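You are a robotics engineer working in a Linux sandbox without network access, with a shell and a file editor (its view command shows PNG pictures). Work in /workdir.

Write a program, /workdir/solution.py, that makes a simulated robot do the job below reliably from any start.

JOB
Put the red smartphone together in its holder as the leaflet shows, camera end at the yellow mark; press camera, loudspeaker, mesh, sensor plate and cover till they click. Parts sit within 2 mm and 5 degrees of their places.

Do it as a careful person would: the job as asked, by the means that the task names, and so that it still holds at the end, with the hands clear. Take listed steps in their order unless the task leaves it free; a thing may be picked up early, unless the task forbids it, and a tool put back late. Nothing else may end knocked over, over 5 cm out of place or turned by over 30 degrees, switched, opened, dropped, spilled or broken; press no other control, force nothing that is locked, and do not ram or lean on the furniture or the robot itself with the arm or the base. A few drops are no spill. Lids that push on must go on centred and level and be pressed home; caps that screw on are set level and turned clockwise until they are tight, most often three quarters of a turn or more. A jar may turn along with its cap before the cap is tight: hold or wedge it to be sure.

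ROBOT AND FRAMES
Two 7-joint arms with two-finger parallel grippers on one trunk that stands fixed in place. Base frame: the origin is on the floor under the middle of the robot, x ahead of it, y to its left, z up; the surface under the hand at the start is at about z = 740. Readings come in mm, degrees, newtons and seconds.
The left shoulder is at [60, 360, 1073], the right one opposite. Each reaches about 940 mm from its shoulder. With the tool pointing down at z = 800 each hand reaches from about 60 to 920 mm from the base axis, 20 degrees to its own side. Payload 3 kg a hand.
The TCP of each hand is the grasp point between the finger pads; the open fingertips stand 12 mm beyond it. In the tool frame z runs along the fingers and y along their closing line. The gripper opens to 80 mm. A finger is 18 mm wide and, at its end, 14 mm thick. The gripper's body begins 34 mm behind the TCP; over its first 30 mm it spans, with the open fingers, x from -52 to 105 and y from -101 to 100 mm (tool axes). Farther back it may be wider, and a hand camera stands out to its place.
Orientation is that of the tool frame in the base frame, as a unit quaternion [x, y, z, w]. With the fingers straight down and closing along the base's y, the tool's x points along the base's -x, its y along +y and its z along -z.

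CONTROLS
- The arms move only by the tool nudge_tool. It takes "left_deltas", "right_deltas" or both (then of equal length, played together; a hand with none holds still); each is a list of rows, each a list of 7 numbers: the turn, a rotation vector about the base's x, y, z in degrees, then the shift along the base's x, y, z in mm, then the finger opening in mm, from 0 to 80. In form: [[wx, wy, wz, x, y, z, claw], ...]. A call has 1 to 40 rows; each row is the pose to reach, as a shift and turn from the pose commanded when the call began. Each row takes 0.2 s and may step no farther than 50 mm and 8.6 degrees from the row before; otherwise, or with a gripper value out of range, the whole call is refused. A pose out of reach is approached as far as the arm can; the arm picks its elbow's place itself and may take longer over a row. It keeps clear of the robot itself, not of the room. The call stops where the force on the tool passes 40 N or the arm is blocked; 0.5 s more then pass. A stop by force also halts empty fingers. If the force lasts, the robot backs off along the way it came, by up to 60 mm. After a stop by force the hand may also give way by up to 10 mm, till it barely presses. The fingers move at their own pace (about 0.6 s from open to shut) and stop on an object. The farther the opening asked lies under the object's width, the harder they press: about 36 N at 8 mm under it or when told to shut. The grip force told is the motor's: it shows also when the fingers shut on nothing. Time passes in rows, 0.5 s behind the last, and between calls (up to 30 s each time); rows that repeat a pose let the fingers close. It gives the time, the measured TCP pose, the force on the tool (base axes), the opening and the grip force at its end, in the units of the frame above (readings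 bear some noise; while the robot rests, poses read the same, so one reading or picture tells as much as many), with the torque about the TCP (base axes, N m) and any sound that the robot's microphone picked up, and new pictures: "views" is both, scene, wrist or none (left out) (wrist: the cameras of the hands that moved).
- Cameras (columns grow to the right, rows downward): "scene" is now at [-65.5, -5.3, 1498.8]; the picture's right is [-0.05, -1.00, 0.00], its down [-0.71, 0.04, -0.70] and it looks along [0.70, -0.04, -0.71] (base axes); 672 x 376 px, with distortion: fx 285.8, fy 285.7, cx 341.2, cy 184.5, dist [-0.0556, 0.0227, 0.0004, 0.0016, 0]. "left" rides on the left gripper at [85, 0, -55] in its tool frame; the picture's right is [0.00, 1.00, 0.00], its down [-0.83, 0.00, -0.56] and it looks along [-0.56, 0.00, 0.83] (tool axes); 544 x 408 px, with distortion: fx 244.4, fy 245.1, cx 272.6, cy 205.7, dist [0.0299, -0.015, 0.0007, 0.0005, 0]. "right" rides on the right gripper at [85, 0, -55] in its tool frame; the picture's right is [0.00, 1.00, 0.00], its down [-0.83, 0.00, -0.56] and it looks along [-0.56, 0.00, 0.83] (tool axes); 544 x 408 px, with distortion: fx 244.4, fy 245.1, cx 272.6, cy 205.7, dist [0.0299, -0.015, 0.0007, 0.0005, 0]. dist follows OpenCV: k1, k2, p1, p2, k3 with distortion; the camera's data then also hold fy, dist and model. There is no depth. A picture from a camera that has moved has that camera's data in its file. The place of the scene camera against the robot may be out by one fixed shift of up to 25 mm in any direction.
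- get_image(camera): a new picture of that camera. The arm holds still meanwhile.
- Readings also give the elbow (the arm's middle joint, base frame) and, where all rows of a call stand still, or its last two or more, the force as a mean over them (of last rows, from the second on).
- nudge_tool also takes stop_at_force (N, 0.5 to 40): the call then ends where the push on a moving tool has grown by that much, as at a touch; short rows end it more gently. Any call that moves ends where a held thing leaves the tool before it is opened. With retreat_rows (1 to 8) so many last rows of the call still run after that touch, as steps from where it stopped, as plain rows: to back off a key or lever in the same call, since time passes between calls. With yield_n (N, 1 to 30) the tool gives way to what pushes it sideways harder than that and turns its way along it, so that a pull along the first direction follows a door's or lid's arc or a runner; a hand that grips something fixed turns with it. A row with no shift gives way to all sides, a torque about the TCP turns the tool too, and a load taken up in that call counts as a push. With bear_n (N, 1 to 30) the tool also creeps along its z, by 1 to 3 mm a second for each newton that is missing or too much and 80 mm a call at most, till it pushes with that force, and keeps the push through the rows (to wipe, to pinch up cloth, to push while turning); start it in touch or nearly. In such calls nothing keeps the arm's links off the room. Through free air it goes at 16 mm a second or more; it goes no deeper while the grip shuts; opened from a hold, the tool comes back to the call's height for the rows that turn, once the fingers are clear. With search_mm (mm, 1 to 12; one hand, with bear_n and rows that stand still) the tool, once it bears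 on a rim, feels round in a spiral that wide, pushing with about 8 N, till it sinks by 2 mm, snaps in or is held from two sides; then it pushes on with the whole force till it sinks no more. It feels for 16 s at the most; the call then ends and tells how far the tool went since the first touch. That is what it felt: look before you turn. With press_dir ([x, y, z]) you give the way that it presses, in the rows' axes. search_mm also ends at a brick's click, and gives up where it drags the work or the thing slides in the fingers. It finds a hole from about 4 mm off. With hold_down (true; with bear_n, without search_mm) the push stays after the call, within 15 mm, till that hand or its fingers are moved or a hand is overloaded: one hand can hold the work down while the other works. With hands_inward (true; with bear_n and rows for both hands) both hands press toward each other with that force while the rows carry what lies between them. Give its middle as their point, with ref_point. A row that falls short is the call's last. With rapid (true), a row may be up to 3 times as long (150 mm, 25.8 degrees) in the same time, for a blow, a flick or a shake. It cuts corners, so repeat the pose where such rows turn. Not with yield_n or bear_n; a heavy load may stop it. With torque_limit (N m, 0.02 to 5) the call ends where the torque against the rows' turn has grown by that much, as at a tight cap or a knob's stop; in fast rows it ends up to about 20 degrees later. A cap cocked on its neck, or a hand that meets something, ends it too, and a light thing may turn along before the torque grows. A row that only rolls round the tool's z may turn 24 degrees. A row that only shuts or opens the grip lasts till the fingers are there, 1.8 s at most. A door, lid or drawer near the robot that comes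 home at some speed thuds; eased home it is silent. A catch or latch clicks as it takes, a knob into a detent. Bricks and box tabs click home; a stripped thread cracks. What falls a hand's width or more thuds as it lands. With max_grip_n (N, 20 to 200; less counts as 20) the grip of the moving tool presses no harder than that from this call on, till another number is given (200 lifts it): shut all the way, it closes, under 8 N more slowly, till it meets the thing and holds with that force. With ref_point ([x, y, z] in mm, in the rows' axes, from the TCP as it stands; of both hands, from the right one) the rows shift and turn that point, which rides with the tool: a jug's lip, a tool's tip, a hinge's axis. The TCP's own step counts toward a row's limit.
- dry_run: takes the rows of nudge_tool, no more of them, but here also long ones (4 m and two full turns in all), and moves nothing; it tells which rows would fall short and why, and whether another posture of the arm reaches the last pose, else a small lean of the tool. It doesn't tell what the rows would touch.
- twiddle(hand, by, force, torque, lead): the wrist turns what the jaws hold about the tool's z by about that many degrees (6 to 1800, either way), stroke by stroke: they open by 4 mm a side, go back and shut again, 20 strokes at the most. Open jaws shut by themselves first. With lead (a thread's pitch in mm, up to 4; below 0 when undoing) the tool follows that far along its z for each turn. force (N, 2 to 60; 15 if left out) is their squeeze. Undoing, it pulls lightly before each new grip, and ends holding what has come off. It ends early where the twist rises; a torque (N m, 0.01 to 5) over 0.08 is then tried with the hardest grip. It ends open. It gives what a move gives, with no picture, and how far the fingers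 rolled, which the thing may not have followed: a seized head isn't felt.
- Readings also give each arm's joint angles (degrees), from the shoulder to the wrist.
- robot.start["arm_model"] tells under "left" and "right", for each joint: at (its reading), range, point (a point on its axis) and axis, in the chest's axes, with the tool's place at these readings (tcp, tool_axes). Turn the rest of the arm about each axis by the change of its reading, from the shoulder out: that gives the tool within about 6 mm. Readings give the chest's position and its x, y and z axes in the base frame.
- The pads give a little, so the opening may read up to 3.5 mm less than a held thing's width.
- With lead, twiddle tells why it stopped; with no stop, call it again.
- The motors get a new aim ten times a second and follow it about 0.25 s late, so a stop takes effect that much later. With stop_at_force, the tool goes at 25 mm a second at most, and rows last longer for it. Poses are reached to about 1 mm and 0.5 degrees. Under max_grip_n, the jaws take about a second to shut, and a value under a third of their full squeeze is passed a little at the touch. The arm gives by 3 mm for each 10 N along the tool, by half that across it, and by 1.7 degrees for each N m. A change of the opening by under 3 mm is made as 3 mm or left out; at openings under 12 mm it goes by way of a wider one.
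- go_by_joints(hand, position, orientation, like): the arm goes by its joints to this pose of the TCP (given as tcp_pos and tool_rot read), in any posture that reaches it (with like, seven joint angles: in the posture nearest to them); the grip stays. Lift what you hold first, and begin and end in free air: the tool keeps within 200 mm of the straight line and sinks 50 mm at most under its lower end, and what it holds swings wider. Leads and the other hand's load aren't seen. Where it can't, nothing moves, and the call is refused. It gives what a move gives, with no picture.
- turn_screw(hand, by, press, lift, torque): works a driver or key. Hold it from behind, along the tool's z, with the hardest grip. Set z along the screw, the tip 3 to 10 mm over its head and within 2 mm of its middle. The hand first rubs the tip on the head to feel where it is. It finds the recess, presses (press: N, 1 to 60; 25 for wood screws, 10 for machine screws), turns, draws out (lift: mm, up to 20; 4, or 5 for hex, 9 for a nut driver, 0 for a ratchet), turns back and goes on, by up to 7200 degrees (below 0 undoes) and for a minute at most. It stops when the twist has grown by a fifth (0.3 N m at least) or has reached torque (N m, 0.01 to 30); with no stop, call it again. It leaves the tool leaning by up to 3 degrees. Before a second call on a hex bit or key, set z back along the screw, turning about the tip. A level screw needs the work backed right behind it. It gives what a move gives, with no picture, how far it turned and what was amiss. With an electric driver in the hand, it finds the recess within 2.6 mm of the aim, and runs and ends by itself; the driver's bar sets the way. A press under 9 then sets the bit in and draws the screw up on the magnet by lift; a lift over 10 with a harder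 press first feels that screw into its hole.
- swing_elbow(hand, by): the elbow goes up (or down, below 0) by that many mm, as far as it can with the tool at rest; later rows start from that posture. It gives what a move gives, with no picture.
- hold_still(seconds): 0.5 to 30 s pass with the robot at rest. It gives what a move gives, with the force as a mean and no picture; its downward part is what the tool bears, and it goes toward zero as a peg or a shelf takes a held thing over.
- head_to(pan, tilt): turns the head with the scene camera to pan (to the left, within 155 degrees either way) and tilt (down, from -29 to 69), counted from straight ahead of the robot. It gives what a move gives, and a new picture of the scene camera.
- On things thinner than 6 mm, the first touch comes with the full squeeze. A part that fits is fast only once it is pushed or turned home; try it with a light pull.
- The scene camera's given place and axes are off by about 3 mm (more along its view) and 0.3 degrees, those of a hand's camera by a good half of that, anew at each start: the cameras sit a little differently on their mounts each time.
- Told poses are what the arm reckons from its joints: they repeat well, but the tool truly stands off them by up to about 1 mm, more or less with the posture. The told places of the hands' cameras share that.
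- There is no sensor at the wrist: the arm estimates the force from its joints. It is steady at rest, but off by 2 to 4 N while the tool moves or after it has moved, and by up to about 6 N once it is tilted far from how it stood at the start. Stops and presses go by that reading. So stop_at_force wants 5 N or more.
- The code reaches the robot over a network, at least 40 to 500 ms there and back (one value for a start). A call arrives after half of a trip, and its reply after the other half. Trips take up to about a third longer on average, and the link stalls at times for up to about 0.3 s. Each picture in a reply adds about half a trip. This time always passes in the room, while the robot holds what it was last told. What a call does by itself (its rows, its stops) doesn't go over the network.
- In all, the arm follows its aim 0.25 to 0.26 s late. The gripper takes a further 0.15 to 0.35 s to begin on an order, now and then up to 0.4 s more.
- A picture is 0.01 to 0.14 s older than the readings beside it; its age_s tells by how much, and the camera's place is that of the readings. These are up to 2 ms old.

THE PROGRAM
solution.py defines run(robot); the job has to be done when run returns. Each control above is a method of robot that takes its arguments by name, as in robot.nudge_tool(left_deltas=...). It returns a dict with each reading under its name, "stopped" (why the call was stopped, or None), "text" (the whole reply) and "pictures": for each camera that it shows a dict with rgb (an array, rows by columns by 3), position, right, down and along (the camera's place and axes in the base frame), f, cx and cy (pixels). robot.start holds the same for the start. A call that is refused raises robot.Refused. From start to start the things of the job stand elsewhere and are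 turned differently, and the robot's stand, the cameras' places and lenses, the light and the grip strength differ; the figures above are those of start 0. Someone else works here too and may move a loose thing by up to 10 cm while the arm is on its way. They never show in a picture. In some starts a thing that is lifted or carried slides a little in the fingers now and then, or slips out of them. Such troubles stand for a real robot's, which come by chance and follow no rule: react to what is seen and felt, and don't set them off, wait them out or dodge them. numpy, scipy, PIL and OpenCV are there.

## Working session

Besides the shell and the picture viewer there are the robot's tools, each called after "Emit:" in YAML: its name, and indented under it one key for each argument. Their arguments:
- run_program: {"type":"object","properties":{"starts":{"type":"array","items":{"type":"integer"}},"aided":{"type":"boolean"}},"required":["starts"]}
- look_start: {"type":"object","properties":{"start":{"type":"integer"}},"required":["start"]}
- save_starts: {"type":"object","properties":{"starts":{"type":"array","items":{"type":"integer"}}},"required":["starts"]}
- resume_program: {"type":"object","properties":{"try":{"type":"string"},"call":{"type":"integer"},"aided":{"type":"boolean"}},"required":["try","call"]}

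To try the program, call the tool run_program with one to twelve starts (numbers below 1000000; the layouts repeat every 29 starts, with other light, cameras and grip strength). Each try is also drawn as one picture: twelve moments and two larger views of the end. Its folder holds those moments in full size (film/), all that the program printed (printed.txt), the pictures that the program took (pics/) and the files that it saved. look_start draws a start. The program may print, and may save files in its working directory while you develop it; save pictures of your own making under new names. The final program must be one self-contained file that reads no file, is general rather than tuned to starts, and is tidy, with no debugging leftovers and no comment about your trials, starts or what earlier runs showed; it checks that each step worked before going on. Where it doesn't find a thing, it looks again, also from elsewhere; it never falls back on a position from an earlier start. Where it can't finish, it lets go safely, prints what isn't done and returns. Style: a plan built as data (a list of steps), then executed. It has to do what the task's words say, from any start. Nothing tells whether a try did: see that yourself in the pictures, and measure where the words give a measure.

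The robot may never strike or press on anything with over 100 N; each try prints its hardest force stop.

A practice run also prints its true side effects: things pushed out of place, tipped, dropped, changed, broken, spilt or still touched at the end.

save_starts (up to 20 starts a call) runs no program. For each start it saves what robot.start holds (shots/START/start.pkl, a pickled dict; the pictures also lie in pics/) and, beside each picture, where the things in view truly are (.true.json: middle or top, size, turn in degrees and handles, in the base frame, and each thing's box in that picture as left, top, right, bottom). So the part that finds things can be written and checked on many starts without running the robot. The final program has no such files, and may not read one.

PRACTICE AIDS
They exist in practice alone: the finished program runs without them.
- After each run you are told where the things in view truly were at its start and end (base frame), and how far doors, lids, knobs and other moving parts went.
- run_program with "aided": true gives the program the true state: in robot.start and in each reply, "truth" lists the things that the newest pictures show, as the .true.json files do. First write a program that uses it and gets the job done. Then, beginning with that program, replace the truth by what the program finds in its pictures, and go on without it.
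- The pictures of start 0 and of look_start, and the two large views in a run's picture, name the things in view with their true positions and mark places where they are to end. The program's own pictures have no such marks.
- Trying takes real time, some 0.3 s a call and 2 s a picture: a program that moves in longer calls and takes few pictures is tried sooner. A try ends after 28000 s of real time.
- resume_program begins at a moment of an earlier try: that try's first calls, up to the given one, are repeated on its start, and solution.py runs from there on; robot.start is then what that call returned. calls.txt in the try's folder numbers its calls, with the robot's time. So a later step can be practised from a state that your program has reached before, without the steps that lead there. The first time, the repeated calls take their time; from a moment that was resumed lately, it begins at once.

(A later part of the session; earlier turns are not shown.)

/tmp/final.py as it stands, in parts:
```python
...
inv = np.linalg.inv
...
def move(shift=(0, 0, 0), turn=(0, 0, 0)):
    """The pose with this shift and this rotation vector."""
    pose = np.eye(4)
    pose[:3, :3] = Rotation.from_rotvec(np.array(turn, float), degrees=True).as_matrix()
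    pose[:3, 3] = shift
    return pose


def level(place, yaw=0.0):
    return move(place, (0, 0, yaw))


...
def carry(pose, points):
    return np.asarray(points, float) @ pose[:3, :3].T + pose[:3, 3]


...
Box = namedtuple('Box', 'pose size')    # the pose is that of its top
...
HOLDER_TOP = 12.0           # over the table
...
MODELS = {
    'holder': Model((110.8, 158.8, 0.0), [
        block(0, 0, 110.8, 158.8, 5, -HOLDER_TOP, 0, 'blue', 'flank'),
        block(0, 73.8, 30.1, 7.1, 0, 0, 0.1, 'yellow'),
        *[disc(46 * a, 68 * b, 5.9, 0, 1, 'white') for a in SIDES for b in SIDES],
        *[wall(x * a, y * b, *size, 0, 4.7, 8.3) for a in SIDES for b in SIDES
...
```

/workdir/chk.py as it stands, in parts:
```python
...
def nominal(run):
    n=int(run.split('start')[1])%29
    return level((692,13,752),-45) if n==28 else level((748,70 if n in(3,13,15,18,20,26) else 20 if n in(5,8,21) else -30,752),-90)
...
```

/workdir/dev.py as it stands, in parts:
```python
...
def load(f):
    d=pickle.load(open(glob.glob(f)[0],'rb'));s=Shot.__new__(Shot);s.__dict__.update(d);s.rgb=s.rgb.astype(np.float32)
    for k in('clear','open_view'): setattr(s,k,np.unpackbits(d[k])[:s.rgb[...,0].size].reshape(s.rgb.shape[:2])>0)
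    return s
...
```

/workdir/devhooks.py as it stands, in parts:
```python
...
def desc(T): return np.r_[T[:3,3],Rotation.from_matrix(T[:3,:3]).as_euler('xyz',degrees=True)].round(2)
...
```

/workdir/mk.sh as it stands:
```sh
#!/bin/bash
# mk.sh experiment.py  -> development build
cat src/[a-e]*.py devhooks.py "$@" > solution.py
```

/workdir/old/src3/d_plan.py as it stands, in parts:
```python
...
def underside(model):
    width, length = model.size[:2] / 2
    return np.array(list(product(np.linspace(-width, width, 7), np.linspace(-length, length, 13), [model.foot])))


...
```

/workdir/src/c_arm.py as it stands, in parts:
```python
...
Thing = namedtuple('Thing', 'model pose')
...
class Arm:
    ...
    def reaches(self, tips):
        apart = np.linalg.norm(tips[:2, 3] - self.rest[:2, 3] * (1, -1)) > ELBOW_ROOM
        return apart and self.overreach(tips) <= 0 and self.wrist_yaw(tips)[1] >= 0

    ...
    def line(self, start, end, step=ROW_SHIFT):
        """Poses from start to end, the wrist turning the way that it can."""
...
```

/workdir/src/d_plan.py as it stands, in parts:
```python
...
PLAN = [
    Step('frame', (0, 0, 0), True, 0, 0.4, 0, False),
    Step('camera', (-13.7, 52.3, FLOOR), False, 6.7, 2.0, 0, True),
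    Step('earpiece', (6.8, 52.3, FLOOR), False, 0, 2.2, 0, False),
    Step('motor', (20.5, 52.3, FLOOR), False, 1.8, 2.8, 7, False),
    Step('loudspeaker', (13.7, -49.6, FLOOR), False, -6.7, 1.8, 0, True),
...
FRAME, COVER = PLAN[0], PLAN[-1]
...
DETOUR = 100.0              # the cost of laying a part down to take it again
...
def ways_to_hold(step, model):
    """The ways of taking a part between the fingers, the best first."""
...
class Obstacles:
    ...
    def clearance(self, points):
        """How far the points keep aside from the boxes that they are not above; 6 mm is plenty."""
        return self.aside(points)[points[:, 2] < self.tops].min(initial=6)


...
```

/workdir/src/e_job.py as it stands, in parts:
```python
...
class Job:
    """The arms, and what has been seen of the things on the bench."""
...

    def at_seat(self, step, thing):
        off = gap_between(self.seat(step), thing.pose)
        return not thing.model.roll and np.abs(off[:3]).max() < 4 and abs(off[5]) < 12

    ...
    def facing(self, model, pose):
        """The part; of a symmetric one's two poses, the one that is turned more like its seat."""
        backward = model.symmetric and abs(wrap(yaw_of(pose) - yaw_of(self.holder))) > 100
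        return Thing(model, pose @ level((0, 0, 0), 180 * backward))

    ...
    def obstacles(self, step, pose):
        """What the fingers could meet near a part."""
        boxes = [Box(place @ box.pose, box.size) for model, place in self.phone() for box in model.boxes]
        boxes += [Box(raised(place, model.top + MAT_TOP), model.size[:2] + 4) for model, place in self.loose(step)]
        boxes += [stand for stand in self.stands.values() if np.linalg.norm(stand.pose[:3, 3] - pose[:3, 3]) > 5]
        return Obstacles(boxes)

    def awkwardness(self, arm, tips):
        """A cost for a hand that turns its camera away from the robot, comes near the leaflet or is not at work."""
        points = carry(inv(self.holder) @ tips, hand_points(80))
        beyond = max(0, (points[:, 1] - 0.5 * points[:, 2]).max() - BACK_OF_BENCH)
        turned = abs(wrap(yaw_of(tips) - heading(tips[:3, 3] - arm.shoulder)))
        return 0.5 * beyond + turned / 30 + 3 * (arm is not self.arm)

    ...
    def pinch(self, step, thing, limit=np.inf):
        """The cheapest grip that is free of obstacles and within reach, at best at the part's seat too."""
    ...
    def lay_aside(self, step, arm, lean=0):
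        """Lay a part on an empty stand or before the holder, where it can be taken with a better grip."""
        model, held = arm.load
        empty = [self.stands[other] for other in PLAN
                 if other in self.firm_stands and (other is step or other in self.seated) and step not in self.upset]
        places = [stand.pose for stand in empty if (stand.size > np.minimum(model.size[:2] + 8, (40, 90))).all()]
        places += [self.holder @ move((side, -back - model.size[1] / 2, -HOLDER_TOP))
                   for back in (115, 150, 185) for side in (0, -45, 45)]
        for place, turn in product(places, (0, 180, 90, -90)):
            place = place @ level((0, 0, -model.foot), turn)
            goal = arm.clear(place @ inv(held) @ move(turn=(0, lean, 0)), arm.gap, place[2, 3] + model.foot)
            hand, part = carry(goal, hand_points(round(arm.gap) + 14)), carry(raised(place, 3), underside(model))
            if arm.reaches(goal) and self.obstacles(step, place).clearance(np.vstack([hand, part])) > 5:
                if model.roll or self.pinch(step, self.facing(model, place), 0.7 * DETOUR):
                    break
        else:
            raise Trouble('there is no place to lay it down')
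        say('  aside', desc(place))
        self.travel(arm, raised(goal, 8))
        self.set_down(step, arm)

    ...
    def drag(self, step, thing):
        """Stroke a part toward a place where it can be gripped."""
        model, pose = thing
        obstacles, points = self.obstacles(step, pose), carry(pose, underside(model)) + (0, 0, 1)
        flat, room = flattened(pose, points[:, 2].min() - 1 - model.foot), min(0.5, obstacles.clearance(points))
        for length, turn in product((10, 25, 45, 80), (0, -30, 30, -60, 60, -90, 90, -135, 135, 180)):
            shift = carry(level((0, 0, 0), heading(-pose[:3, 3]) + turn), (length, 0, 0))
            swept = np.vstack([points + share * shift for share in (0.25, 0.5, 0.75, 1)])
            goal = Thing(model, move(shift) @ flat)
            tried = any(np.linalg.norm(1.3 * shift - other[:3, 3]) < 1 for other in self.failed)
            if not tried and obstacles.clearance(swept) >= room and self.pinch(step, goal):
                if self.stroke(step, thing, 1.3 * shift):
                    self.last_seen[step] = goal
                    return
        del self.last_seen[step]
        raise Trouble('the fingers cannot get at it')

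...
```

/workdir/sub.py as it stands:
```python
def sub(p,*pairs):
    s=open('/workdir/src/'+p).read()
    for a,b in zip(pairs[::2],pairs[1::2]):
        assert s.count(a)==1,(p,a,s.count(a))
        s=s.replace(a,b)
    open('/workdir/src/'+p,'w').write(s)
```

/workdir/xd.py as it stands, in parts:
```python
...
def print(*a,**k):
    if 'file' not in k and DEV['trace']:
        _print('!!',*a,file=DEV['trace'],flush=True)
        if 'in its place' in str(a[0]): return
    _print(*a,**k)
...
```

View /workdir/m.png

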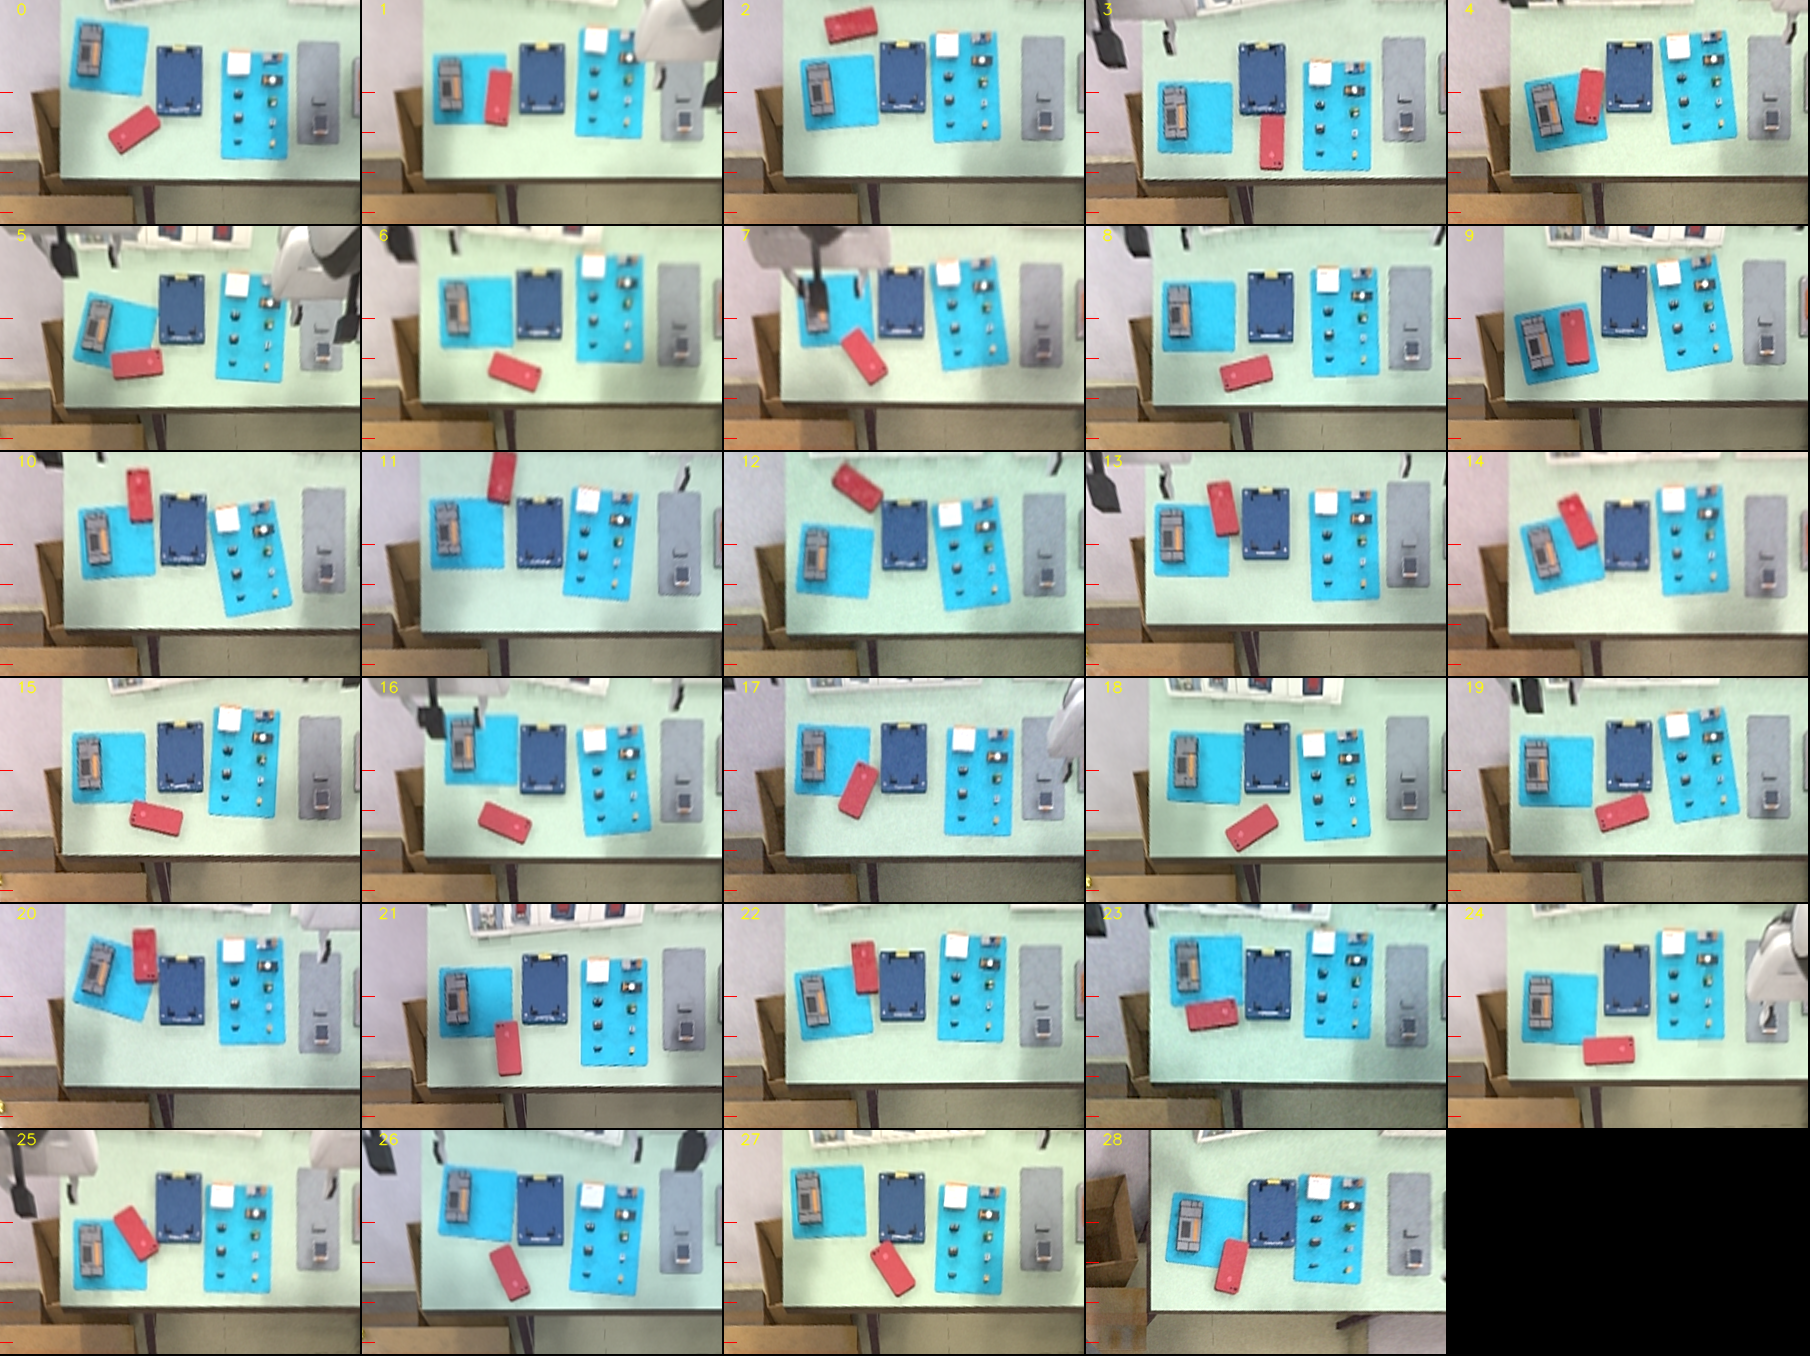

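```bash
cd /workdir && cp -r src old/src7 && cat sub.py && cat cases.py | head -40 && grep -n "BACK_OF_BENCH\|on_bench" src/*.py devhooks.py x?.py && cat devhooks.py | head -60 && cat xd.py && cat fin.py
```

```text
def sub(p,*pairs):
    s=open('/workdir/src/'+p).read()
    for a,b in zip(pairs[::2],pairs[1::2]):
        assert s.count(a)==1,(p,a,s.count(a))
        s=s.replace(a,b)
    open('/workdir/src/'+p,'w').write(s)
from dev import *
import re
def pose_of(txt):
    v=np.array(txt.split(),float);T=np.eye(4);T[:3,:3]=Rotation.from_euler('xyz',v[3:],degrees=True).as_matrix();T[:3,3]=v[:3];return T
class R: pass
_start=pickle.load(open('shots/0/start.pkl','rb'))
def job(c):
    r=R();r.start=_start;J=Job(r);J.holder=c['holder'];J.frame=c['holder'];J.sightings={s:[] for s in PLAN}
    k=[s.part for s in PLAN].index(c['part']);J.seated=set(PLAN[:k]);return J,PLAN[k]
def cases(*runs):
    out=[]
    for f in sorted(sum((glob.glob(f'runs/{a}*/trace.txt') for a in runs),[])):
        run=f.split('/')[1];part=None;shots=[];holder=None;seen=None;lead=None;ab=None
        for l in open(f):
            if '=====' in l: part=l.split('===== ')[1].split(' real')[0]
            if 'upsetting' in l: part=l.split('upsetting ')[1].strip()
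            if (m:=re.search(r'holder [\d.]+ (.*)',l)):
                e=re.findall(r'array\(\[(.*?)\]\), (?:np.float64\()?(-?[\d.]+)',m.group(1));holder=pose_of(max(e,key=lambda x:float(x[1]))[0].replace(',',' '))
            if (m:=re.search(r'phone \d \[(.*?)\]',l)): holder=pose_of(m.group(1))
            if (m:=re.search(r'\[s(\d+)\] \((.*)\)',l)): shots.append((int(m.group(1)),eval(m.group(2))))
            if (m:=re.search(r' lead \[(.*?)\]',l)): lead=pose_of(m.group(1))
            if (m:=re.search(r'above \w+ (\d+) \[(.*?)\] (-?[\d.]+)',l)): ab=(int(m.group(1)),pose_of(m.group(2)),float(m.group(3)))
            if (m:=re.search(r'both (\d+) \[(.*?)\] (-?[\d.]+)',l)):
                out.append(dict(run=run,part=part,holder=holder,lead=lead,above=shots[-2][0],beside=shots[-1][0],truth=shots[-1][1],seen=ab,roll=int(m.group(1)),pose=pose_of(m.group(2)),score=float(m.group(3))))
    return out
def shots_of(c): return [load(f"runs/{c['run']}/s{c[k]:03d}_*") for k in('above','beside')]
def err(c,model,pose):
    mid=carry(pose,(0,0,(model.top+model.foot)/2));return (mid-np.array(c['truth'][0]))@pose[:3,:3]
if __name__=='__main__':
    C=cases(*sys.argv[1:]);print(len(C))
    for c in C:
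        m=MODELS[c['part']];m=m.rolled(c['roll']) if c['roll'] else m;e=err(c,m,c['pose'])
        if np.abs(e[:2]).max()>1.8 and np.abs(e).max()<25 or (np.abs(e).max()<25 and abs(wrap(yaw_of(c['pose'])-c['truth'][1]))>5 and not m.symmetric and not c['roll']): print(c['run'],c['part'],c['above'],c['roll'],e,c['score'],c['truth'],round(yaw_of(c['pose'])))
src/d_plan.py:30:BACK_OF_BENCH = 170.0       # behind the holder's middle, where the leaflet leans
src/e_job.py:105:    def on_bench(self, pose):
src/e_job.py:106:        return carry(inv(self.holder), pose[:3, 3])[1] < BACK_OF_BENCH
src/e_job.py:161:                if score > max(0.2, 0.6 * spotted[0].score) and self.on_bench(pose):
src/e_job.py:191:            if self.on_bench(pose) and all(np.linalg.norm(pose[:2, 3] - other[:2, 3]) > 20 for other in places):
src/e_job.py:341:        beyond = max(0, (points[:, 1] - 0.5 * points[:, 2]).max() - BACK_OF_BENCH)


# ---- development helpers
import pickle, time
np.set_printoptions(precision=2, suppress=True, linewidth=200)
def desc(T): return np.r_[T[:3,3],Rotation.from_matrix(T[:3,:3]).as_euler('xyz',degrees=True)].round(2)
def extra(o): return ' | '.join(l for l in o['text'].split('\n') if l and not l.startswith(('left_','right_','chest','head','time','truth')))[:300]
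class Logged:
    def __init__(s, robot):
        s.r=robot; s.start=robot.start; s.Refused=robot.Refused; s.n=0; s.log=open('log.txt','w'); s.t0=time.time(); s.truth={}; s.see(robot.start)
    def see(s,o):
        for t in o.get('truth',[]) or []: s.truth[t['name']]=t
    def __getattr__(s,name):
        def call(**kw):
            t=time.time(); o=getattr(s.r,name)(**kw); s.n+=1; s.see(o)
            side='left' if 'left_deltas' in kw or kw.get('hand')=='left' else 'right'
            rows=kw.get(side+'_deltas')
            k={a:b for a,b in kw.items() if not a.endswith('deltas')}
            print(f"#{s.n} {name} {side} t={o.get('time_s')} real={time.time()-s.t0:.0f}/{time.time()-t:.1f}", (len(rows),np.array(rows[-1])) if rows else '', k, 'at',o.get(side+'_tcp_pos'),'F',o.get(side+'_ft_force'),'w',o.get(side+'_grip_width'),o.get(side+'_finger_force'),extra(o) if name!='get_image' else '',file=s.log,flush=True)
            return o
        return call
SHOTS=[0]
def keep(shot,name):
    SHOTS[0]+=1
    d=dict(shot.__dict__);d.pop('picture',0);d['rgb']=np.clip(shot.rgb,0,255).round().astype(np.uint8);d['clear']=np.packbits(shot.clear);d['open_view']=np.packbits(shot.open_view)
    pickle.dump(d,open(f's{SHOTS[0]:03d}_{name.replace(" ","_")}.pkl','wb'));return shot

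# ---- development wrapper
TN={'frame':'compact phone frame','camera':'twin camera','earpiece':'earpiece','motor':'vibration motor','loudspeaker':'loudspeaker','mesh':'slotted speaker mesh','port board':'charging port board','main board':'small main board','sensor plate':'fingerprint sensor plate','battery':'compact battery','cover':'compact back cover'}
DEV={'part':'start','trace':None,'robot':None}
def say(*w):
    r=DEV['robot'];print(f'#{r.n}',*w,file=DEV['trace'],flush=True)
_shot=Arm.shot
def shot(self):
    s=keep(_shot(self),DEV['part']);t=DEV['robot'].truth.get(TN.get(DEV['part']))
    say(f'   [s{SHOTS[0]:03d}]',(t['centre'],t['yaw'],t['tilt'],t['foot_top_z']) if t else '');return s
Arm.shot=shot
_do=Job.do
def do(self,step):
    DEV['part']=step.part;say('=====',step.part,f'real {time.time()-DEV["robot"].t0:.0f}');return _do(self,step)
Job.do=do
_print=print
def print(*a,**k):
    if 'file' not in k and DEV['trace']:
        _print('!!',*a,file=DEV['trace'],flush=True)
        if 'in its place' in str(a[0]): return
    _print(*a,**k)
_run=run
def run(robot):
    DEV['robot']=Logged(robot);DEV['trace']=open('trace.txt','w');_run(DEV['robot']);print('calls',DEV['robot'].n,'real',int(time.time()-DEV['robot'].t0))
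_ih=Job.in_hand
def in_hand(self,step,arm,shot,behind):
    t=DEV['robot'].truth.get(TN[step.part]);m,held=arm.load
    if t: say('   true-held',(np.array(t['centre'])-carry(shot.tips@held,(0,0,(m.top+m.foot)/2)))@shot.tips[:3,:3],'tilt',t['tilt'],'exp',round(tilt_of(shot.tips@held),1))
    return _ih(self,step,arm,shot,behind)
Job.in_hand=in_hand
import glob,re,ast,sys
s=''.join(open(f).read() for f in sorted(glob.glob('/workdir/src/[a-e]*.py')))
s=s.replace("def say(*words):\n    pass\n\n\n","")
s=''.join(l for l in s.splitlines(True) if not re.search(r'(^\s*|: )say\(',l))
s=re.sub(r'\n+(# -{20})',r'\n\n\n\1',s)
tree=ast.parse(s)
open(sys.argv[1] if len(sys.argv)>1 else '/workdir/solution.py','w').write(s)
for n,l in enumerate(s.split('\n'),1):
    if len(l)>120: print('long',n,len(l),l.strip()[:60])
names=[n.id for n in ast.walk(tree) if isinstance(n,ast.Name) and isinstance(n.ctx,ast.Load)]+[n.attr for n in ast.walk(tree) if isinstance(n,ast.Attribute) and isinstance(n.ctx,ast.Load)]
for n in ast.walk(tree):
    if isinstance(n,(ast.FunctionDef,ast.ClassDef)) and n.name not in names and n.name not in('run','__init__'): print('unused def',n.name)
    if isinstance(n,ast.Attribute) and isinstance(n.ctx,ast.Store) and n.attr not in names: print('unused attr',n.attr)
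    if isinstance(n,ast.alias) and (n.asname or n.name) not in names: print('unused import',n.name)
    if isinstance(n,ast.FunctionDef):
        used={m.id for m in ast.walk(n) if isinstance(m,ast.Name) and isinstance(m.ctx,ast.Load)}
        for v in {m.id for m in ast.walk(n) if isinstance(m,ast.Name) and isinstance(m.ctx,ast.Store)}|{a.arg for a in n.args.args}:
            if v not in used and v not in('_','self'): print('unused local',n.name,v)
for n in tree.body:
    if isinstance(n,ast.Assign):
        for m in ast.walk(n.targets[0]):
            if isinstance(m,ast.Name) and m.id not in names: print('unused const',m.id)
print(len(s.split('\n')),'lines')
```

```bash
cd /workdir && python - <<'E'
from sub import sub
sub('d_plan.py',"""BACK_OF_BENCH = 170.0       # behind the holder's middle, where the leaflet leans
""","""BACK_OF_BENCH = 170.0       # behind the holder's middle, where the leaflet leans
WORK_AREA = np.array([(-270.0, -195.0), (270.0, 130.0)])    # round the holder, clear of the bench's edges
SPARE_PLACES = sorted(product(range(-180, 181, 30), range(-175, 76, 25)), key=lambda p: np.hypot(p[0], p[1] + 125))
""")
sub('e_job.py',"""    def at_seat(self, step, thing):
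""","""    def overhang(self, model, pose):
        \"\"\"How far a part would stick out of the work area.\"\"\"
        points = carry(inv(self.holder) @ pose, underside(model))[:, :2]
        return max(0, (WORK_AREA[0] - points).max(), (points - WORK_AREA[1]).max())

    def at_seat(self, step, thing):
""",
'''Lay a part on an empty stand or before the holder, where''','''Lay a part on an empty stand or on a free spot of the bench, where''',
"""        places += [self.holder @ move((side, -back - model.size[1] / 2, -HOLDER_TOP))
                   for back in (115, 150, 185) for side in (0, -45, 45)]
""","""        places += [self.holder @ move((x, y, -HOLDER_TOP)) for x, y in SPARE_PLACES]
""",
"""            if arm.reaches(goal) and self.obstacles(step, place).clearance(np.vstack([hand, part])) > 5:
                if model.roll or self.pinch(step, self.facing(model, place), 0.7 * DETOUR):
                    break
""","""            if self.overhang(model, place) or not arm.reaches(goal) or self.awkwardness(arm, goal) > 20:
                continue
            if self.obstacles(step, place).clearance(np.vstack([hand, part])) > 5:
                if model.roll or self.pinch(step, self.facing(model, place), 0.7 * DETOUR):
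                    break
""",
"""            if not tried and obstacles.clearance(swept) >= room and self.pinch(step, goal):
""","""            astray = self.overhang(model, move(1.3 * shift) @ flat) > self.overhang(model, flat)
            if not tried and not astray and obstacles.clearance(swept) >= room and self.pinch(step, goal):
""")
E
cat > aside.py <<'E'
from chk import *
import time
TN={'frame':'compact phone frame','camera':'twin camera','earpiece':'earpiece','motor':'vibration motor','loudspeaker':'loudspeaker','mesh':'slotted speaker mesh','port board':'charging port board','main board':'small main board','sensor plate':'fingerprint sensor plate','battery':'compact battery','cover':'compact back cover'}
def truth(n):
    T={}
    for f in glob.glob(f'shots/{n}/pics/*.true.json'):
        d=json.load(open(f));d=d if isinstance(d,list) else d.get('things',d)
        for t in d: T[t['name']]=t
    return T
if __name__=='__main__':
    print(list(truth(3).values())[:3])
E
python aside.py
```

```text
[{'name': 'compact phone frame', 'centre': [664.0, 277.0, 752.0], 'size': [58.0, 124.0, 5.0], 'yaw': -89.0, 'tilt': 0, 'foot_top_z': [750.0, 755.0], 'box': [284, 194, 320, 250]}, {'name': 'earpiece', 'centre': [612.0, -148.0, 752.0], 'size': [11.0, 13.0, 5.0], 'yaw': -87.0, 'tilt': 0, 'foot_top_z': [750.0, 755.0], 'box': [41, 196, 53, 204]}, {'name': 'vibration motor', 'centre': [562.0, -147.0, 752.0], 'size': [10.0, 13.0, 5.0], 'yaw': -93.0, 'tilt': 0, 'foot_top_z': [750.0, 755.0], 'box': [24, 168, 36, 177]}]
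```

```bash
cd /workdir && python - <<'E'
s=open('aside.py').read().split("if __name__")[0]
s+='''if __name__=='__main__':
    rng=np.random.default_rng(1);bad=0;tot=0;tmax=0;P={}
    for n in [int(a) for a in sys.argv[1:]] or range(29):
        T=truth(n);R.start=pickle.load(open(f'shots/{n}/start.pkl','rb'));line=[]
        for k,step in enumerate(PLAN):
            J=Job(R);J.holder=nominal(f'start{n}');J.seated=set(PLAN[:k]);J.upset={step}
            J.sightings={s:[level((*T[TN[s.part]]['centre'][:2],T[TN[s.part]]['foot_top_z'][0]-MODELS[s.part].foot),T[TN[s.part]]['yaw'])] if TN[s.part] in T else [] for s in PLAN}
            J.stands={s:Box(p[0],0.8*MODELS[s.part].size[:2]+4) for s,p in J.sightings.items() if p and s is not COVER}
            got=[];J.travel=lambda arm,tips:got.append(tips);J.set_down=lambda *a:None
            for _ in range(2):
                m=MODELS[step.part];W=[w for w in ways_to_hold(step,m) if not w.direct and not w.swing];w=W[rng.integers(len(W))]
                arm=J.arms[rng.integers(2)];arm.load=Thing(m,inv(w.hold));arm.gap=w.width;J.arm=arm;t=time.process_time();tot+=1
                try:
                    J.lay_aside(step,arm);p=inv(J.holder)@got[-1]@arm.load.pose;P.setdefault(step.part,[]).append(p[:2,3].round())
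                except Trouble: bad+=1;line.append((step.part,arm.side,desc(w.hold).round().tolist()))
                t=time.process_time()-t;tmax=max(t,tmax)
                if t>3: line.append((step.part,'slow',round(t)))
        print(n,line,flush=True)
    print(bad,tot,tmax)
    for k,v in P.items():
        u,c=np.unique(np.array(v),axis=0,return_counts=True);print(k,[(tuple(a.astype(int).tolist()),int(b)) for a,b in zip(u,c)])
'''
open('aside.py','w').write(s)
E
time python aside.py
```

```text
0 []
1 []
2 []
3 []
4 []
5 []
6 []
7 [('frame', 'right', [0.0, 38.0, 3.0, 0.0, 35.0, -90.0])]
8 []
9 []
10 []
11 []
12 []
13 []
14 []
15 [('frame', 'right', [0.0, -48.0, 3.0, -0.0, 25.0, 90.0])]
16 []
17 []
18 []
19 []
20 []
21 []
22 []
23 []
24 []
25 [('frame', 'right', [0.0, 48.0, 3.0, 0.0, 35.0, 90.0])]
26 [('frame', 'right', [0.0, -48.0, 3.0, 0.0, 35.0, 90.0])]
27 []
28 []
4 638 0.7804427899999986
frame [((-180, -125), 1), ((-120, -125), 1), ((-120, -75), 1), ((-120, -50), 2), ((-120, 0), 1), ((-120, 25), 3), ((-90, -150), 1), ((-90, -125), 1), ((-90, -75), 2), ((0, -150), 27), ((30, -150), 3), ((30, -125), 2), ((60, -150), 2), ((90, -150), 4), ((90, -125), 1), ((90, -100), 1), ((150, -150), 1)]
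camera [((-60, -125), 2), ((0, -125), 42), ((0, -100), 1), ((30, -175), 2), ((30, -125), 5), ((30, -100), 2), ((60, -125), 4)]
earpiece [((-60, -125), 1), ((-30, -125), 1), ((0, -125), 43), ((0, -100), 3), ((30, -125), 3), ((30, -100), 1), ((60, -175), 2), ((60, -125), 4)]
motor [((-60, -125), 1), ((-30, -125), 1), ((0, -125), 42), ((30, -175), 2), ((30, -125), 4), ((30, -100), 1), ((60, -175), 2), ((60, -125), 5)]
loudspeaker [((-60, -125), 2), ((0, -125), 44), ((0, -100), 1), ((30, -175), 1), ((30, -125), 1), ((60, -175), 2), ((60, -125), 7)]
mesh [((-30, -150), 1), ((-30, -125), 1), ((0, -125), 43), ((0, -100), 5), ((30, -175), 2), ((30, -125), 3), ((60, -125), 2), ((60, -100), 1)]
port board [((-60, -125), 2), ((0, -125), 43), ((0, -100), 1), ((30, -125), 2), ((30, -100), 1), ((60, -175), 2), ((60, -125), 7)]
main board [((-60, -125), 1), ((-30, -150), 1), ((0, -150), 3), ((0, -125), 39), ((0, -100), 1), ((30, -150), 1), ((30, -125), 2), ((60, -175), 1), ((60, -125), 8), ((90, -125), 1)]
sensor plate [((-60, -150), 1), ((-60, -125), 1), ((0, -150), 3), ((0, -125), 39), ((0, -100), 1), ((30, -150), 1), ((30, -125), 2), ((60, -175), 1), ((60, -150), 3), ((60, -125), 5), ((90, -125), 1)]
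battery [((-120, -125), 2), ((-90, -125), 1), ((-90, -100), 1), ((-90, -50), 1), ((-60, -150), 1), ((0, -150), 3), ((0, -125), 34), ((30, -150), 2), ((30, -125), 3), ((60, -150), 1), ((60, -125), 6), ((90, -150), 2), ((90, -125), 1)]
cover [((-30, -150), 1), ((0, -150), 54), ((30, -150), 3)]
real	0m32.317s
user	0m32.211s
sys	0m0.096s
```

```bash
cd /workdir && sed -i 's/^SEED=3/SEED=5/' xf.py && ./mk.sh xd.py xf.py && python -c "import ast;ast.parse(open('solution.py').read())" && cat f.sh g.sh h.sh
```

```text
#!/bin/bash
# f.sh run part lines [extra-exclude]
sed -n "/===== $2/,\$p" runs/$1/trace.txt | grep -v "spot\|phone\|sighted\|turned${4:+\|$4}" | sed 's/  */ /g; s/\.0\([],]\)/\1/g; s/\. / /g; s/\.\]/]/g' | cut -c1-150 | head -$3
#!/bin/bash
# g.sh run before after : context round each trouble
grep -v "spot\|phone\|sighted\|turned\|lead\|above\|change" runs/$1/trace.txt | sed 's/  */ /g; s/\.0\([],]\)/\1/g; s/\. / /g; s/\.\]/]/g' | cut -c1-130 | grep -B${2:-5} -A${3:-3} "trying again"
#!/bin/bash
# h.sh run : short story of the coaxing
for d in runs/$1*; do echo "== $d"; awk '/\[s[0-9]+\]/{t=$0;sub(/.*\] \(/,"(",t)} /=====|OFFSET|stroke|BLIND|pressed|!! |at grip|drag|held up/{print} /SITS/{print $0, t}' $d/trace.txt | grep -v "in its place" | sed 's/  */ /g; s/\.0\([],]\)/\1/g; s/\. / /g; s/\.\]/]/g; s/ real.*//; s/\(at grip [a-z]*\).*/\1/; s/\(coax\).*\] \[\([^ ]* *[^ ]* *[^ ]*\).*/\1 \2/; s/\(pressed.*\) \[.*/\1/' | cut -c1-150; done
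```

Emit:
run_program:
  starts: [148,143,135,152]
  aided: true

```text
start 148: the program ran to its end; ended at 889 s after 350 calls; force stops 0; side effects: none; picture: runs/037_start148/film.png
truly, at the start (base frame, mm): compact phone frame middle [664.0, 277.0, 752.0], turned -89.0 degrees; earpiece middle [612.0, -148.0, 752.0], turned -87.0 degrees; vibration motor middle [562.0, -147.0, 752.0], turned -93.0 degrees; charging port board middle [664.0, -148.0, 752.0], turned -93.0 degrees; small main board middle [770.0, -149.0, 752.0], turned -88.0 degrees; compact battery middle [755.0, -67.0, 753.0], turned -92.0 degrees; twin camera middle [681.0, -66.0, 753.0], turned -94.0 degrees; loudspeaker middle [625.0, -66.0, 752.0], turned -87.0 degrees; slotted speaker mesh middle [569.0, -65.0, 751.0], turned -90.0 degrees; fingerprint sensor plate middle [716.0, -149.0, 750.0], turned -92.0 degrees; compact back cover middle [598.0, 49.0, 745.0], turned 88.0 degrees; new small screen middle [640.0, -270.0, 752.0], turned -90.0 degrees; parts mat middle [664.0, -108.0, 745.0], turned -90.0 degrees; parts mat middle [728.0, -270.0, 745.0], turned -90.0 degrees; parts mat middle [663.0, 233.0, 745.0], turned -91.0 degrees; keypad middle [712.0, -405.0, 762.0], turned -90.0 degrees
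truly, at the end (base frame, mm): compact phone frame middle [748.0, 70.0, 754.0], turned -90.0 degrees; compact back cover middle [748.0, 70.0, 759.0], turned -90.0 degrees; keypad middle [712.0, -405.0, 762.0], turned -90.0 degrees; new small screen middle [640.0, -270.0, 752.0], turned -90.0 degrees; front cover middle [738.0, -405.0, 760.0], turned -90.0 degrees; cracked small screen middle [764.0, -405.0, 760.0], turned -90.0 degrees; red scrap tray middle [738.0, -535.0, 751.0], turned -90.0 degrees; parts mat middle [663.0, 233.0, 745.0], turned -91.0 degrees; parts mat middle [728.0, -270.0, 745.0], turned -90.0 degrees
camera: the left arm stopped in row 0: the held thing left the tool; trying again
camera: the fingers did not get down beside it; trying again
earpiece: the left arm stopped in row 0: the held thing left the tool; trying again
motor: the left arm stopped in row 0: the held thing left the tool; trying again
mesh: the left arm stopped in row 0: the held thing left the tool; trying again
port board: the right arm stopped in row 0: the held thing left the tool; trying again
sensor plate: the left arm stopped in row 0: the held thing left the tool; trying again
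sensor plate: the fingers did not get down beside it; trying again
sensor plate: the fingers did not get down beside it; trying again
sensor plate: the fingers did not get down beside it; trying again
sensor plate: the fingers did not get down beside it; trying again
sensor plate: the fingers did not get down beside it; trying again
cover: the left arm stopped in row 0: the held thing left the tool; trying again
cover: the left arm stopped in row 18 (left hand): the held thing left the tool; trying again
calls 350 real 597

start 143: the program ran to its end; ended at 3591 s after 960 calls; force stops 0; side effects: none; picture: runs/037_start143/film.png
truly, at the start (base frame, mm): compact phone frame middle [767.0, 193.0, 752.0], turned -86.0 degrees; earpiece middle [624.0, -234.0, 752.0], turned -90.0 degrees; vibration motor middle [574.0, -232.0, 752.0], turned -96.0 degrees; charging port board middle [676.0, -236.0, 752.0], turned -96.0 degrees; small main board middle [781.0, -241.0, 752.0], turned -91.0 degrees; compact battery middle [769.0, -158.0, 753.0], turned -95.0 degrees; twin camera middle [695.0, -155.0, 753.0], turned -97.0 degrees; loudspeaker middle [639.0, -153.0, 752.0], turned -90.0 degrees; slotted speaker mesh middle [583.0, -150.0, 751.0], turned -93.0 degrees; fingerprint sensor plate middle [728.0, -239.0, 750.0], turned -95.0 degrees; compact back cover middle [603.0, -8.0, 745.0], turned -57.0 degrees; parts mat middle [769.0, 149.0, 745.0], turned -88.0 degrees; new small screen middle [640.0, -370.0, 752.0], turned -90.0 degrees; parts mat middle [677.0, -196.0, 745.0], turned -93.0 degrees; parts mat middle [728.0, -370.0, 745.0], turned -90.0 degrees; keypad middle [712.0, -505.0, 762.0], turned -90.0 degrees
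truly, at the end (base frame, mm): compact phone frame middle [748.0, -30.0, 754.0], turned -90.0 degrees; earpiece middle [800.0, -37.0, 758.0], turned -91.0 degrees; vibration motor middle [800.0, -51.0, 758.0], turned -90.0 degrees; small main board middle [778.0, -109.0, 750.0], turned -90.0 degrees; compact battery middle [741.0, -56.0, 762.0], turned -92.0 degrees; twin camera middle [800.0, -16.0, 759.0], turned -89.0 degrees; loudspeaker middle [698.0, -43.0, 758.0], turned -91.0 degrees; slotted speaker mesh middle [648.0, -59.0, 743.0], turned -90.0 degrees; compact back cover middle [714.0, -28.0, 767.0], turned -81.0 degrees; new small screen middle [640.0, -384.0, 752.0], turned -89.0 degrees; keypad middle [712.0, -505.0, 762.0], turned -90.0 degrees; parts mat middle [728.0, -383.0, 745.0], turned -89.0 degrees; front cover middle [738.0, -505.0, 760.0], turned -90.0 degrees; cracked small screen middle [764.0, -505.0, 760.0], turned -90.0 degrees; parts mat middle [675.0, -198.0, 745.0], turned -92.0 degrees; red scrap tray middle [738.0, -635.0, 751.0], turned -90.0 degrees
rt; trying again
main board: the right arm fell short; trying again
main board: the right arm fell short; trying again
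FAILED the main board could not be seated [778.0, -108.0, 750.0] -90.0 11
sensor plate: the right arm stopped in row 0: the held thing left the tool; trying again
sensor plate: the right arm fell short; trying again
sensor plate: the right arm fell short; trying again
sensor plate: the right arm fell short; trying again
sensor plate: the right arm fell short; trying again
sensor plate: the right arm fell short; trying again
sensor plate: the right arm fell short; trying again
sensor plate: the right arm fell short; trying again
sensor plate: the right arm fell short; trying again
sensor plate: the right arm fell short; trying again
sensor plate: the right arm fell short; trying again
sensor plate: the right arm fell short; trying again
sensor plate: the right arm fell short; trying again
FAILED the sensor plate could not be seated [736.0, -50.0, 757.0] -92.0 0
battery: the right arm fell short; trying again
battery: the right arm fell short; trying again
battery: the right arm fell short; trying again
battery: the right arm fell short; trying again
battery: the right arm fell short; trying again
battery: the right arm fell short; trying again
battery: the right arm fell short; trying again
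battery: the right arm fell short; trying again
battery: the right arm fell short; trying again
battery: the right arm fell short; trying again
battery: the right arm fell short; trying again
battery: the right arm fell short; trying again
battery: the right arm fell short; trying again
battery: the right arm fell short; trying again
FAILED the battery could not be seated [741.0, -55.0, 762.0] -91.0 3
cover: the right arm stopped in row 0: the held thing left the tool; trying again
cover: the right arm fell short; trying again
cover: the right arm fell short; trying again
cover: the right arm fell short; trying again
cover: the right arm fell short; trying again
cover: the right arm fell short; trying again
cover: the right arm fell short; trying again
cover: the right arm fell short; trying again
cover: the right arm fell short; trying again
cover: the right arm fell short; trying again
cover: the right arm fell short; trying again
cover: the right arm fell short; trying again
cover: the right arm fell short; trying again
cover: the right arm fell short; trying again
FAILED the cover could not be seated [714.0, -28.0, 767.0] -81.0 8
calls 960 real 2709

start 135: the program ran to its end; ended at 1443 s after 539 calls; force stops 5, the hardest at 40 N; side effects: none; picture: runs/037_start135/film.png
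truly, at the start (base frame, mm): compact phone frame middle [719.0, 191.0, 752.0], turned -89.0 degrees; earpiece middle [687.0, -248.0, 752.0], turned -78.0 degrees; vibration motor middle [638.0, -256.0, 752.0], turned -84.0 degrees; charging port board middle [739.0, -240.0, 752.0], turned -84.0 degrees; small main board middle [844.0, -224.0, 752.0], turned -79.0 degrees; compact battery middle [815.0, -146.0, 753.0], turned -83.0 degrees; twin camera middle [742.0, -157.0, 753.0], turned -85.0 degrees; loudspeaker middle [687.0, -165.0, 752.0], turned -78.0 degrees; slotted speaker mesh middle [632.0, -174.0, 751.0], turned -81.0 degrees; fingerprint sensor plate middle [790.0, -232.0, 750.0], turned -83.0 degrees; compact back cover middle [614.0, -13.0, 745.0], turned 17.0 degrees; parts mat middle [718.0, 147.0, 745.0], turned -91.0 degrees; new small screen middle [640.0, -370.0, 752.0], turned -90.0 degrees; parts mat middle [733.0, -201.0, 745.0], turned -81.0 degrees; parts mat middle [728.0, -370.0, 745.0], turned -90.0 degrees
truly, at the end (base frame, mm): compact phone frame middle [748.0, -30.0, 754.0], turned -90.0 degrees; earpiece middle [800.0, -37.0, 758.0], turned -90.0 degrees; vibration motor middle [799.0, -50.0, 758.0], turned 90.0 degrees; charging port board middle [698.0, -17.0, 757.0], turned -90.0 degrees; small main board middle [779.0, -30.0, 757.0], turned -90.0 degrees; compact battery middle [738.0, -30.0, 758.0], turned -90.0 degrees; twin camera middle [800.0, -16.0, 759.0], turned -90.0 degrees; loudspeaker middle [698.0, -44.0, 758.0], turned -90.0 degrees; slotted speaker mesh middle [694.0, -44.0, 761.0], turned -90.0 degrees; fingerprint sensor plate middle [779.0, -30.0, 760.0], turned -90.0 degrees; compact back cover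 middle [748.0, -30.0, 759.0], turned -90.0 degrees; new small screen middle [640.0, -370.0, 752.0], turned -90.0 degrees; keypad middle [712.0, -505.0, 762.0], turned -90.0 degrees; parts mat middle [728.0, -370.0, 745.0], turned -90.0 degrees; front cover middle [738.0, -505.0, 760.0], turned -90.0 degrees; cracked small screen middle [764.0, -505.0, 760.0], turned -90.0 degrees
frame: the left arm stopped in row 0: the held thing left the tool; trying again
camera: the right arm stopped in row 0: the held thing left the tool; trying again
earpiece: the right arm stopped in row 0: the held thing left the tool; trying again
earpiece: the fingers closed to 15.4 mm on it; trying again
motor: the right arm stopped in row 0: the held thing left the tool; trying again
loudspeaker: the right arm stopped in row 0: the held thing left the tool; trying again
mesh: the right arm stopped in row 0: the held thing left the tool; trying again
port board: the right arm stopped in row 0: the held thing left the tool; trying again
main board: the right arm stopped in row 0: the held thing left the tool; trying again
battery: the right arm stopped in row 0: the held thing left the tool; trying again
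cover: the right arm stopped in row 0: the held thing left the tool; trying again
calls 539 real 1051

start 152: the program ran to its end; ended at 1847 s after 505 calls; force stops 0; side effects: none; picture: runs/037_start152/film.png
truly, at the start (base frame, mm): compact phone frame middle [733.0, 173.0, 752.0], turned -84.0 degrees; earpiece middle [683.0, -241.0, 752.0], turned -79.0 degrees; vibration motor middle [633.0, -248.0, 752.0], turned -85.0 degrees; charging port board middle [734.0, -234.0, 752.0], turned -85.0 degrees; small main board middle [839.0, -220.0, 752.0], turned -80.0 degrees; compact battery middle [812.0, -141.0, 753.0], turned -84.0 degrees; twin camera middle [739.0, -151.0, 753.0], turned -86.0 degrees; loudspeaker middle [684.0, -158.0, 752.0], turned -79.0 degrees; slotted speaker mesh middle [628.0, -166.0, 751.0], turned -82.0 degrees; fingerprint sensor plate middle [786.0, -227.0, 750.0], turned -84.0 degrees; compact back cover middle [619.0, 57.0, 747.0], turned 126.0 degrees; new small screen middle [640.0, -370.0, 752.0], turned -90.0 degrees; parts mat middle [736.0, 129.0, 745.0], turned -86.0 degrees; parts mat middle [728.0, -370.0, 745.0], turned -90.0 degrees; keypad middle [712.0, -505.0, 762.0], turned -90.0 degrees; parts mat middle [729.0, -195.0, 745.0], turned -82.0 degrees
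truly, at the end (base frame, mm): compact phone frame middle [748.0, -30.0, 754.0], turned -90.0 degrees; twin camera middle [750.0, -104.0, 746.0], turned -3.0 degrees; compact back cover middle [748.0, -30.0, 759.0], turned -90.0 degrees; new small screen middle [640.0, -370.0, 752.0], turned -90.0 degrees; keypad middle [712.0, -505.0, 762.0], turned -90.0 degrees; front cover middle [738.0, -505.0, 760.0], turned -90.0 degrees; parts mat middle [728.0, -370.0, 745.0], turned -90.0 degrees; cracked small screen middle [764.0, -505.0, 760.0], turned -90.0 degrees; red scrap tray middle [738.0, -635.0, 751.0], turned -90.0 degrees; parts mat middle [733.0, -194.0, 745.0], turned -83.0 degrees
frame: the left arm stopped in row 0: the held thing left the tool; trying again
frame: the left arm stopped in row 3 (left hand): the held thing left the tool; trying again
camera: the right arm stopped in row 0: the held thing left the tool; trying again
camera: the fingers closed to 0.0 mm on it; trying again
FAILED the camera was not found [751.0, -105.0, 746.0] 0.0 90
earpiece: the right arm stopped in row 0: the held thing left the tool; trying again
earpiece: the fingers did not get down beside it; trying again
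motor: the right arm stopped in row 0: the held thing left the tool; trying again
loudspeaker: the right arm stopped in row 0: the held thing left the tool; trying again
sensor plate: the right arm stopped in row 0: the held thing left the tool; trying again
sensor plate: the fingers closed to 3.5 mm on it; trying again
battery: the right arm stopped in row 0: the held thing left the tool; trying again
cover: the right arm stopped in row 0: the held thing left the tool; trying again
calls 505 real 1468
```

```bash
cd /workdir && grep -n "!!" runs/037_start143/trace.txt | head -30 | cut -c1-160; grep -n -m3 "fell short" runs/037_start143/trace.txt; grep -c . runs/037_start143/log.txt
```

```text
45:!! frame: the left arm stopped in row 0: the held thing left the tool; trying again
63:!! frame: in its place
80:!! camera: the right arm stopped in row 0: the held thing left the tool; trying again
122:!! camera: in its place
137:!! earpiece: the right arm stopped in row 0: the held thing left the tool; trying again
167:!! earpiece: the fingers closed to 0.3 mm on it; trying again
255:!! earpiece: in its place
270:!! motor: the right arm stopped in row 0: the held thing left the tool; trying again
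660:!! motor: in its place
702:!! loudspeaker: in its place
1060:!! mesh: the fingers closed to 0.0 mm on it; trying again
1127:!! mesh: the fingers closed to 0.0 mm on it; trying again
1674:!! mesh: the fingers closed to 0.0 mm on it; trying again
1687:!! mesh: the fingers closed to 0.0 mm on it; trying again
1700:!! mesh: the fingers closed to 0.0 mm on it; trying again
1714:!! mesh: the fingers closed to 0.0 mm on it; trying again
2224:!! mesh: the fingers closed to 0.0 mm on it; trying again
3069:!! mesh: the fingers closed to 0.0 mm on it; trying again
3276:!! mesh: the right arm fell short; trying again
3566:!! mesh: the right arm fell short; trying again
3753:!! mesh: the right arm fell short; trying again
3911:!! mesh: the right arm fell short; trying again
4096:!! FAILED the mesh could not be seated [648.0, -59.0, 743.0] -90.0 90
4097:!! mesh: in its place
4122:!! port board: the right arm fell short; trying again
4124:!! port board: the right arm fell short; trying again
4126:!! port board: the right arm fell short; trying again
4128:!! port board: the right arm fell short; trying again
4130:!! port board: the right arm fell short; trying again
4132:!! port board: the right arm fell short; trying again
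3276:!! mesh: the right arm fell short; trying again
3566:!! mesh: the right arm fell short; trying again
3753:!! mesh: the right arm fell short; trying again
960
```

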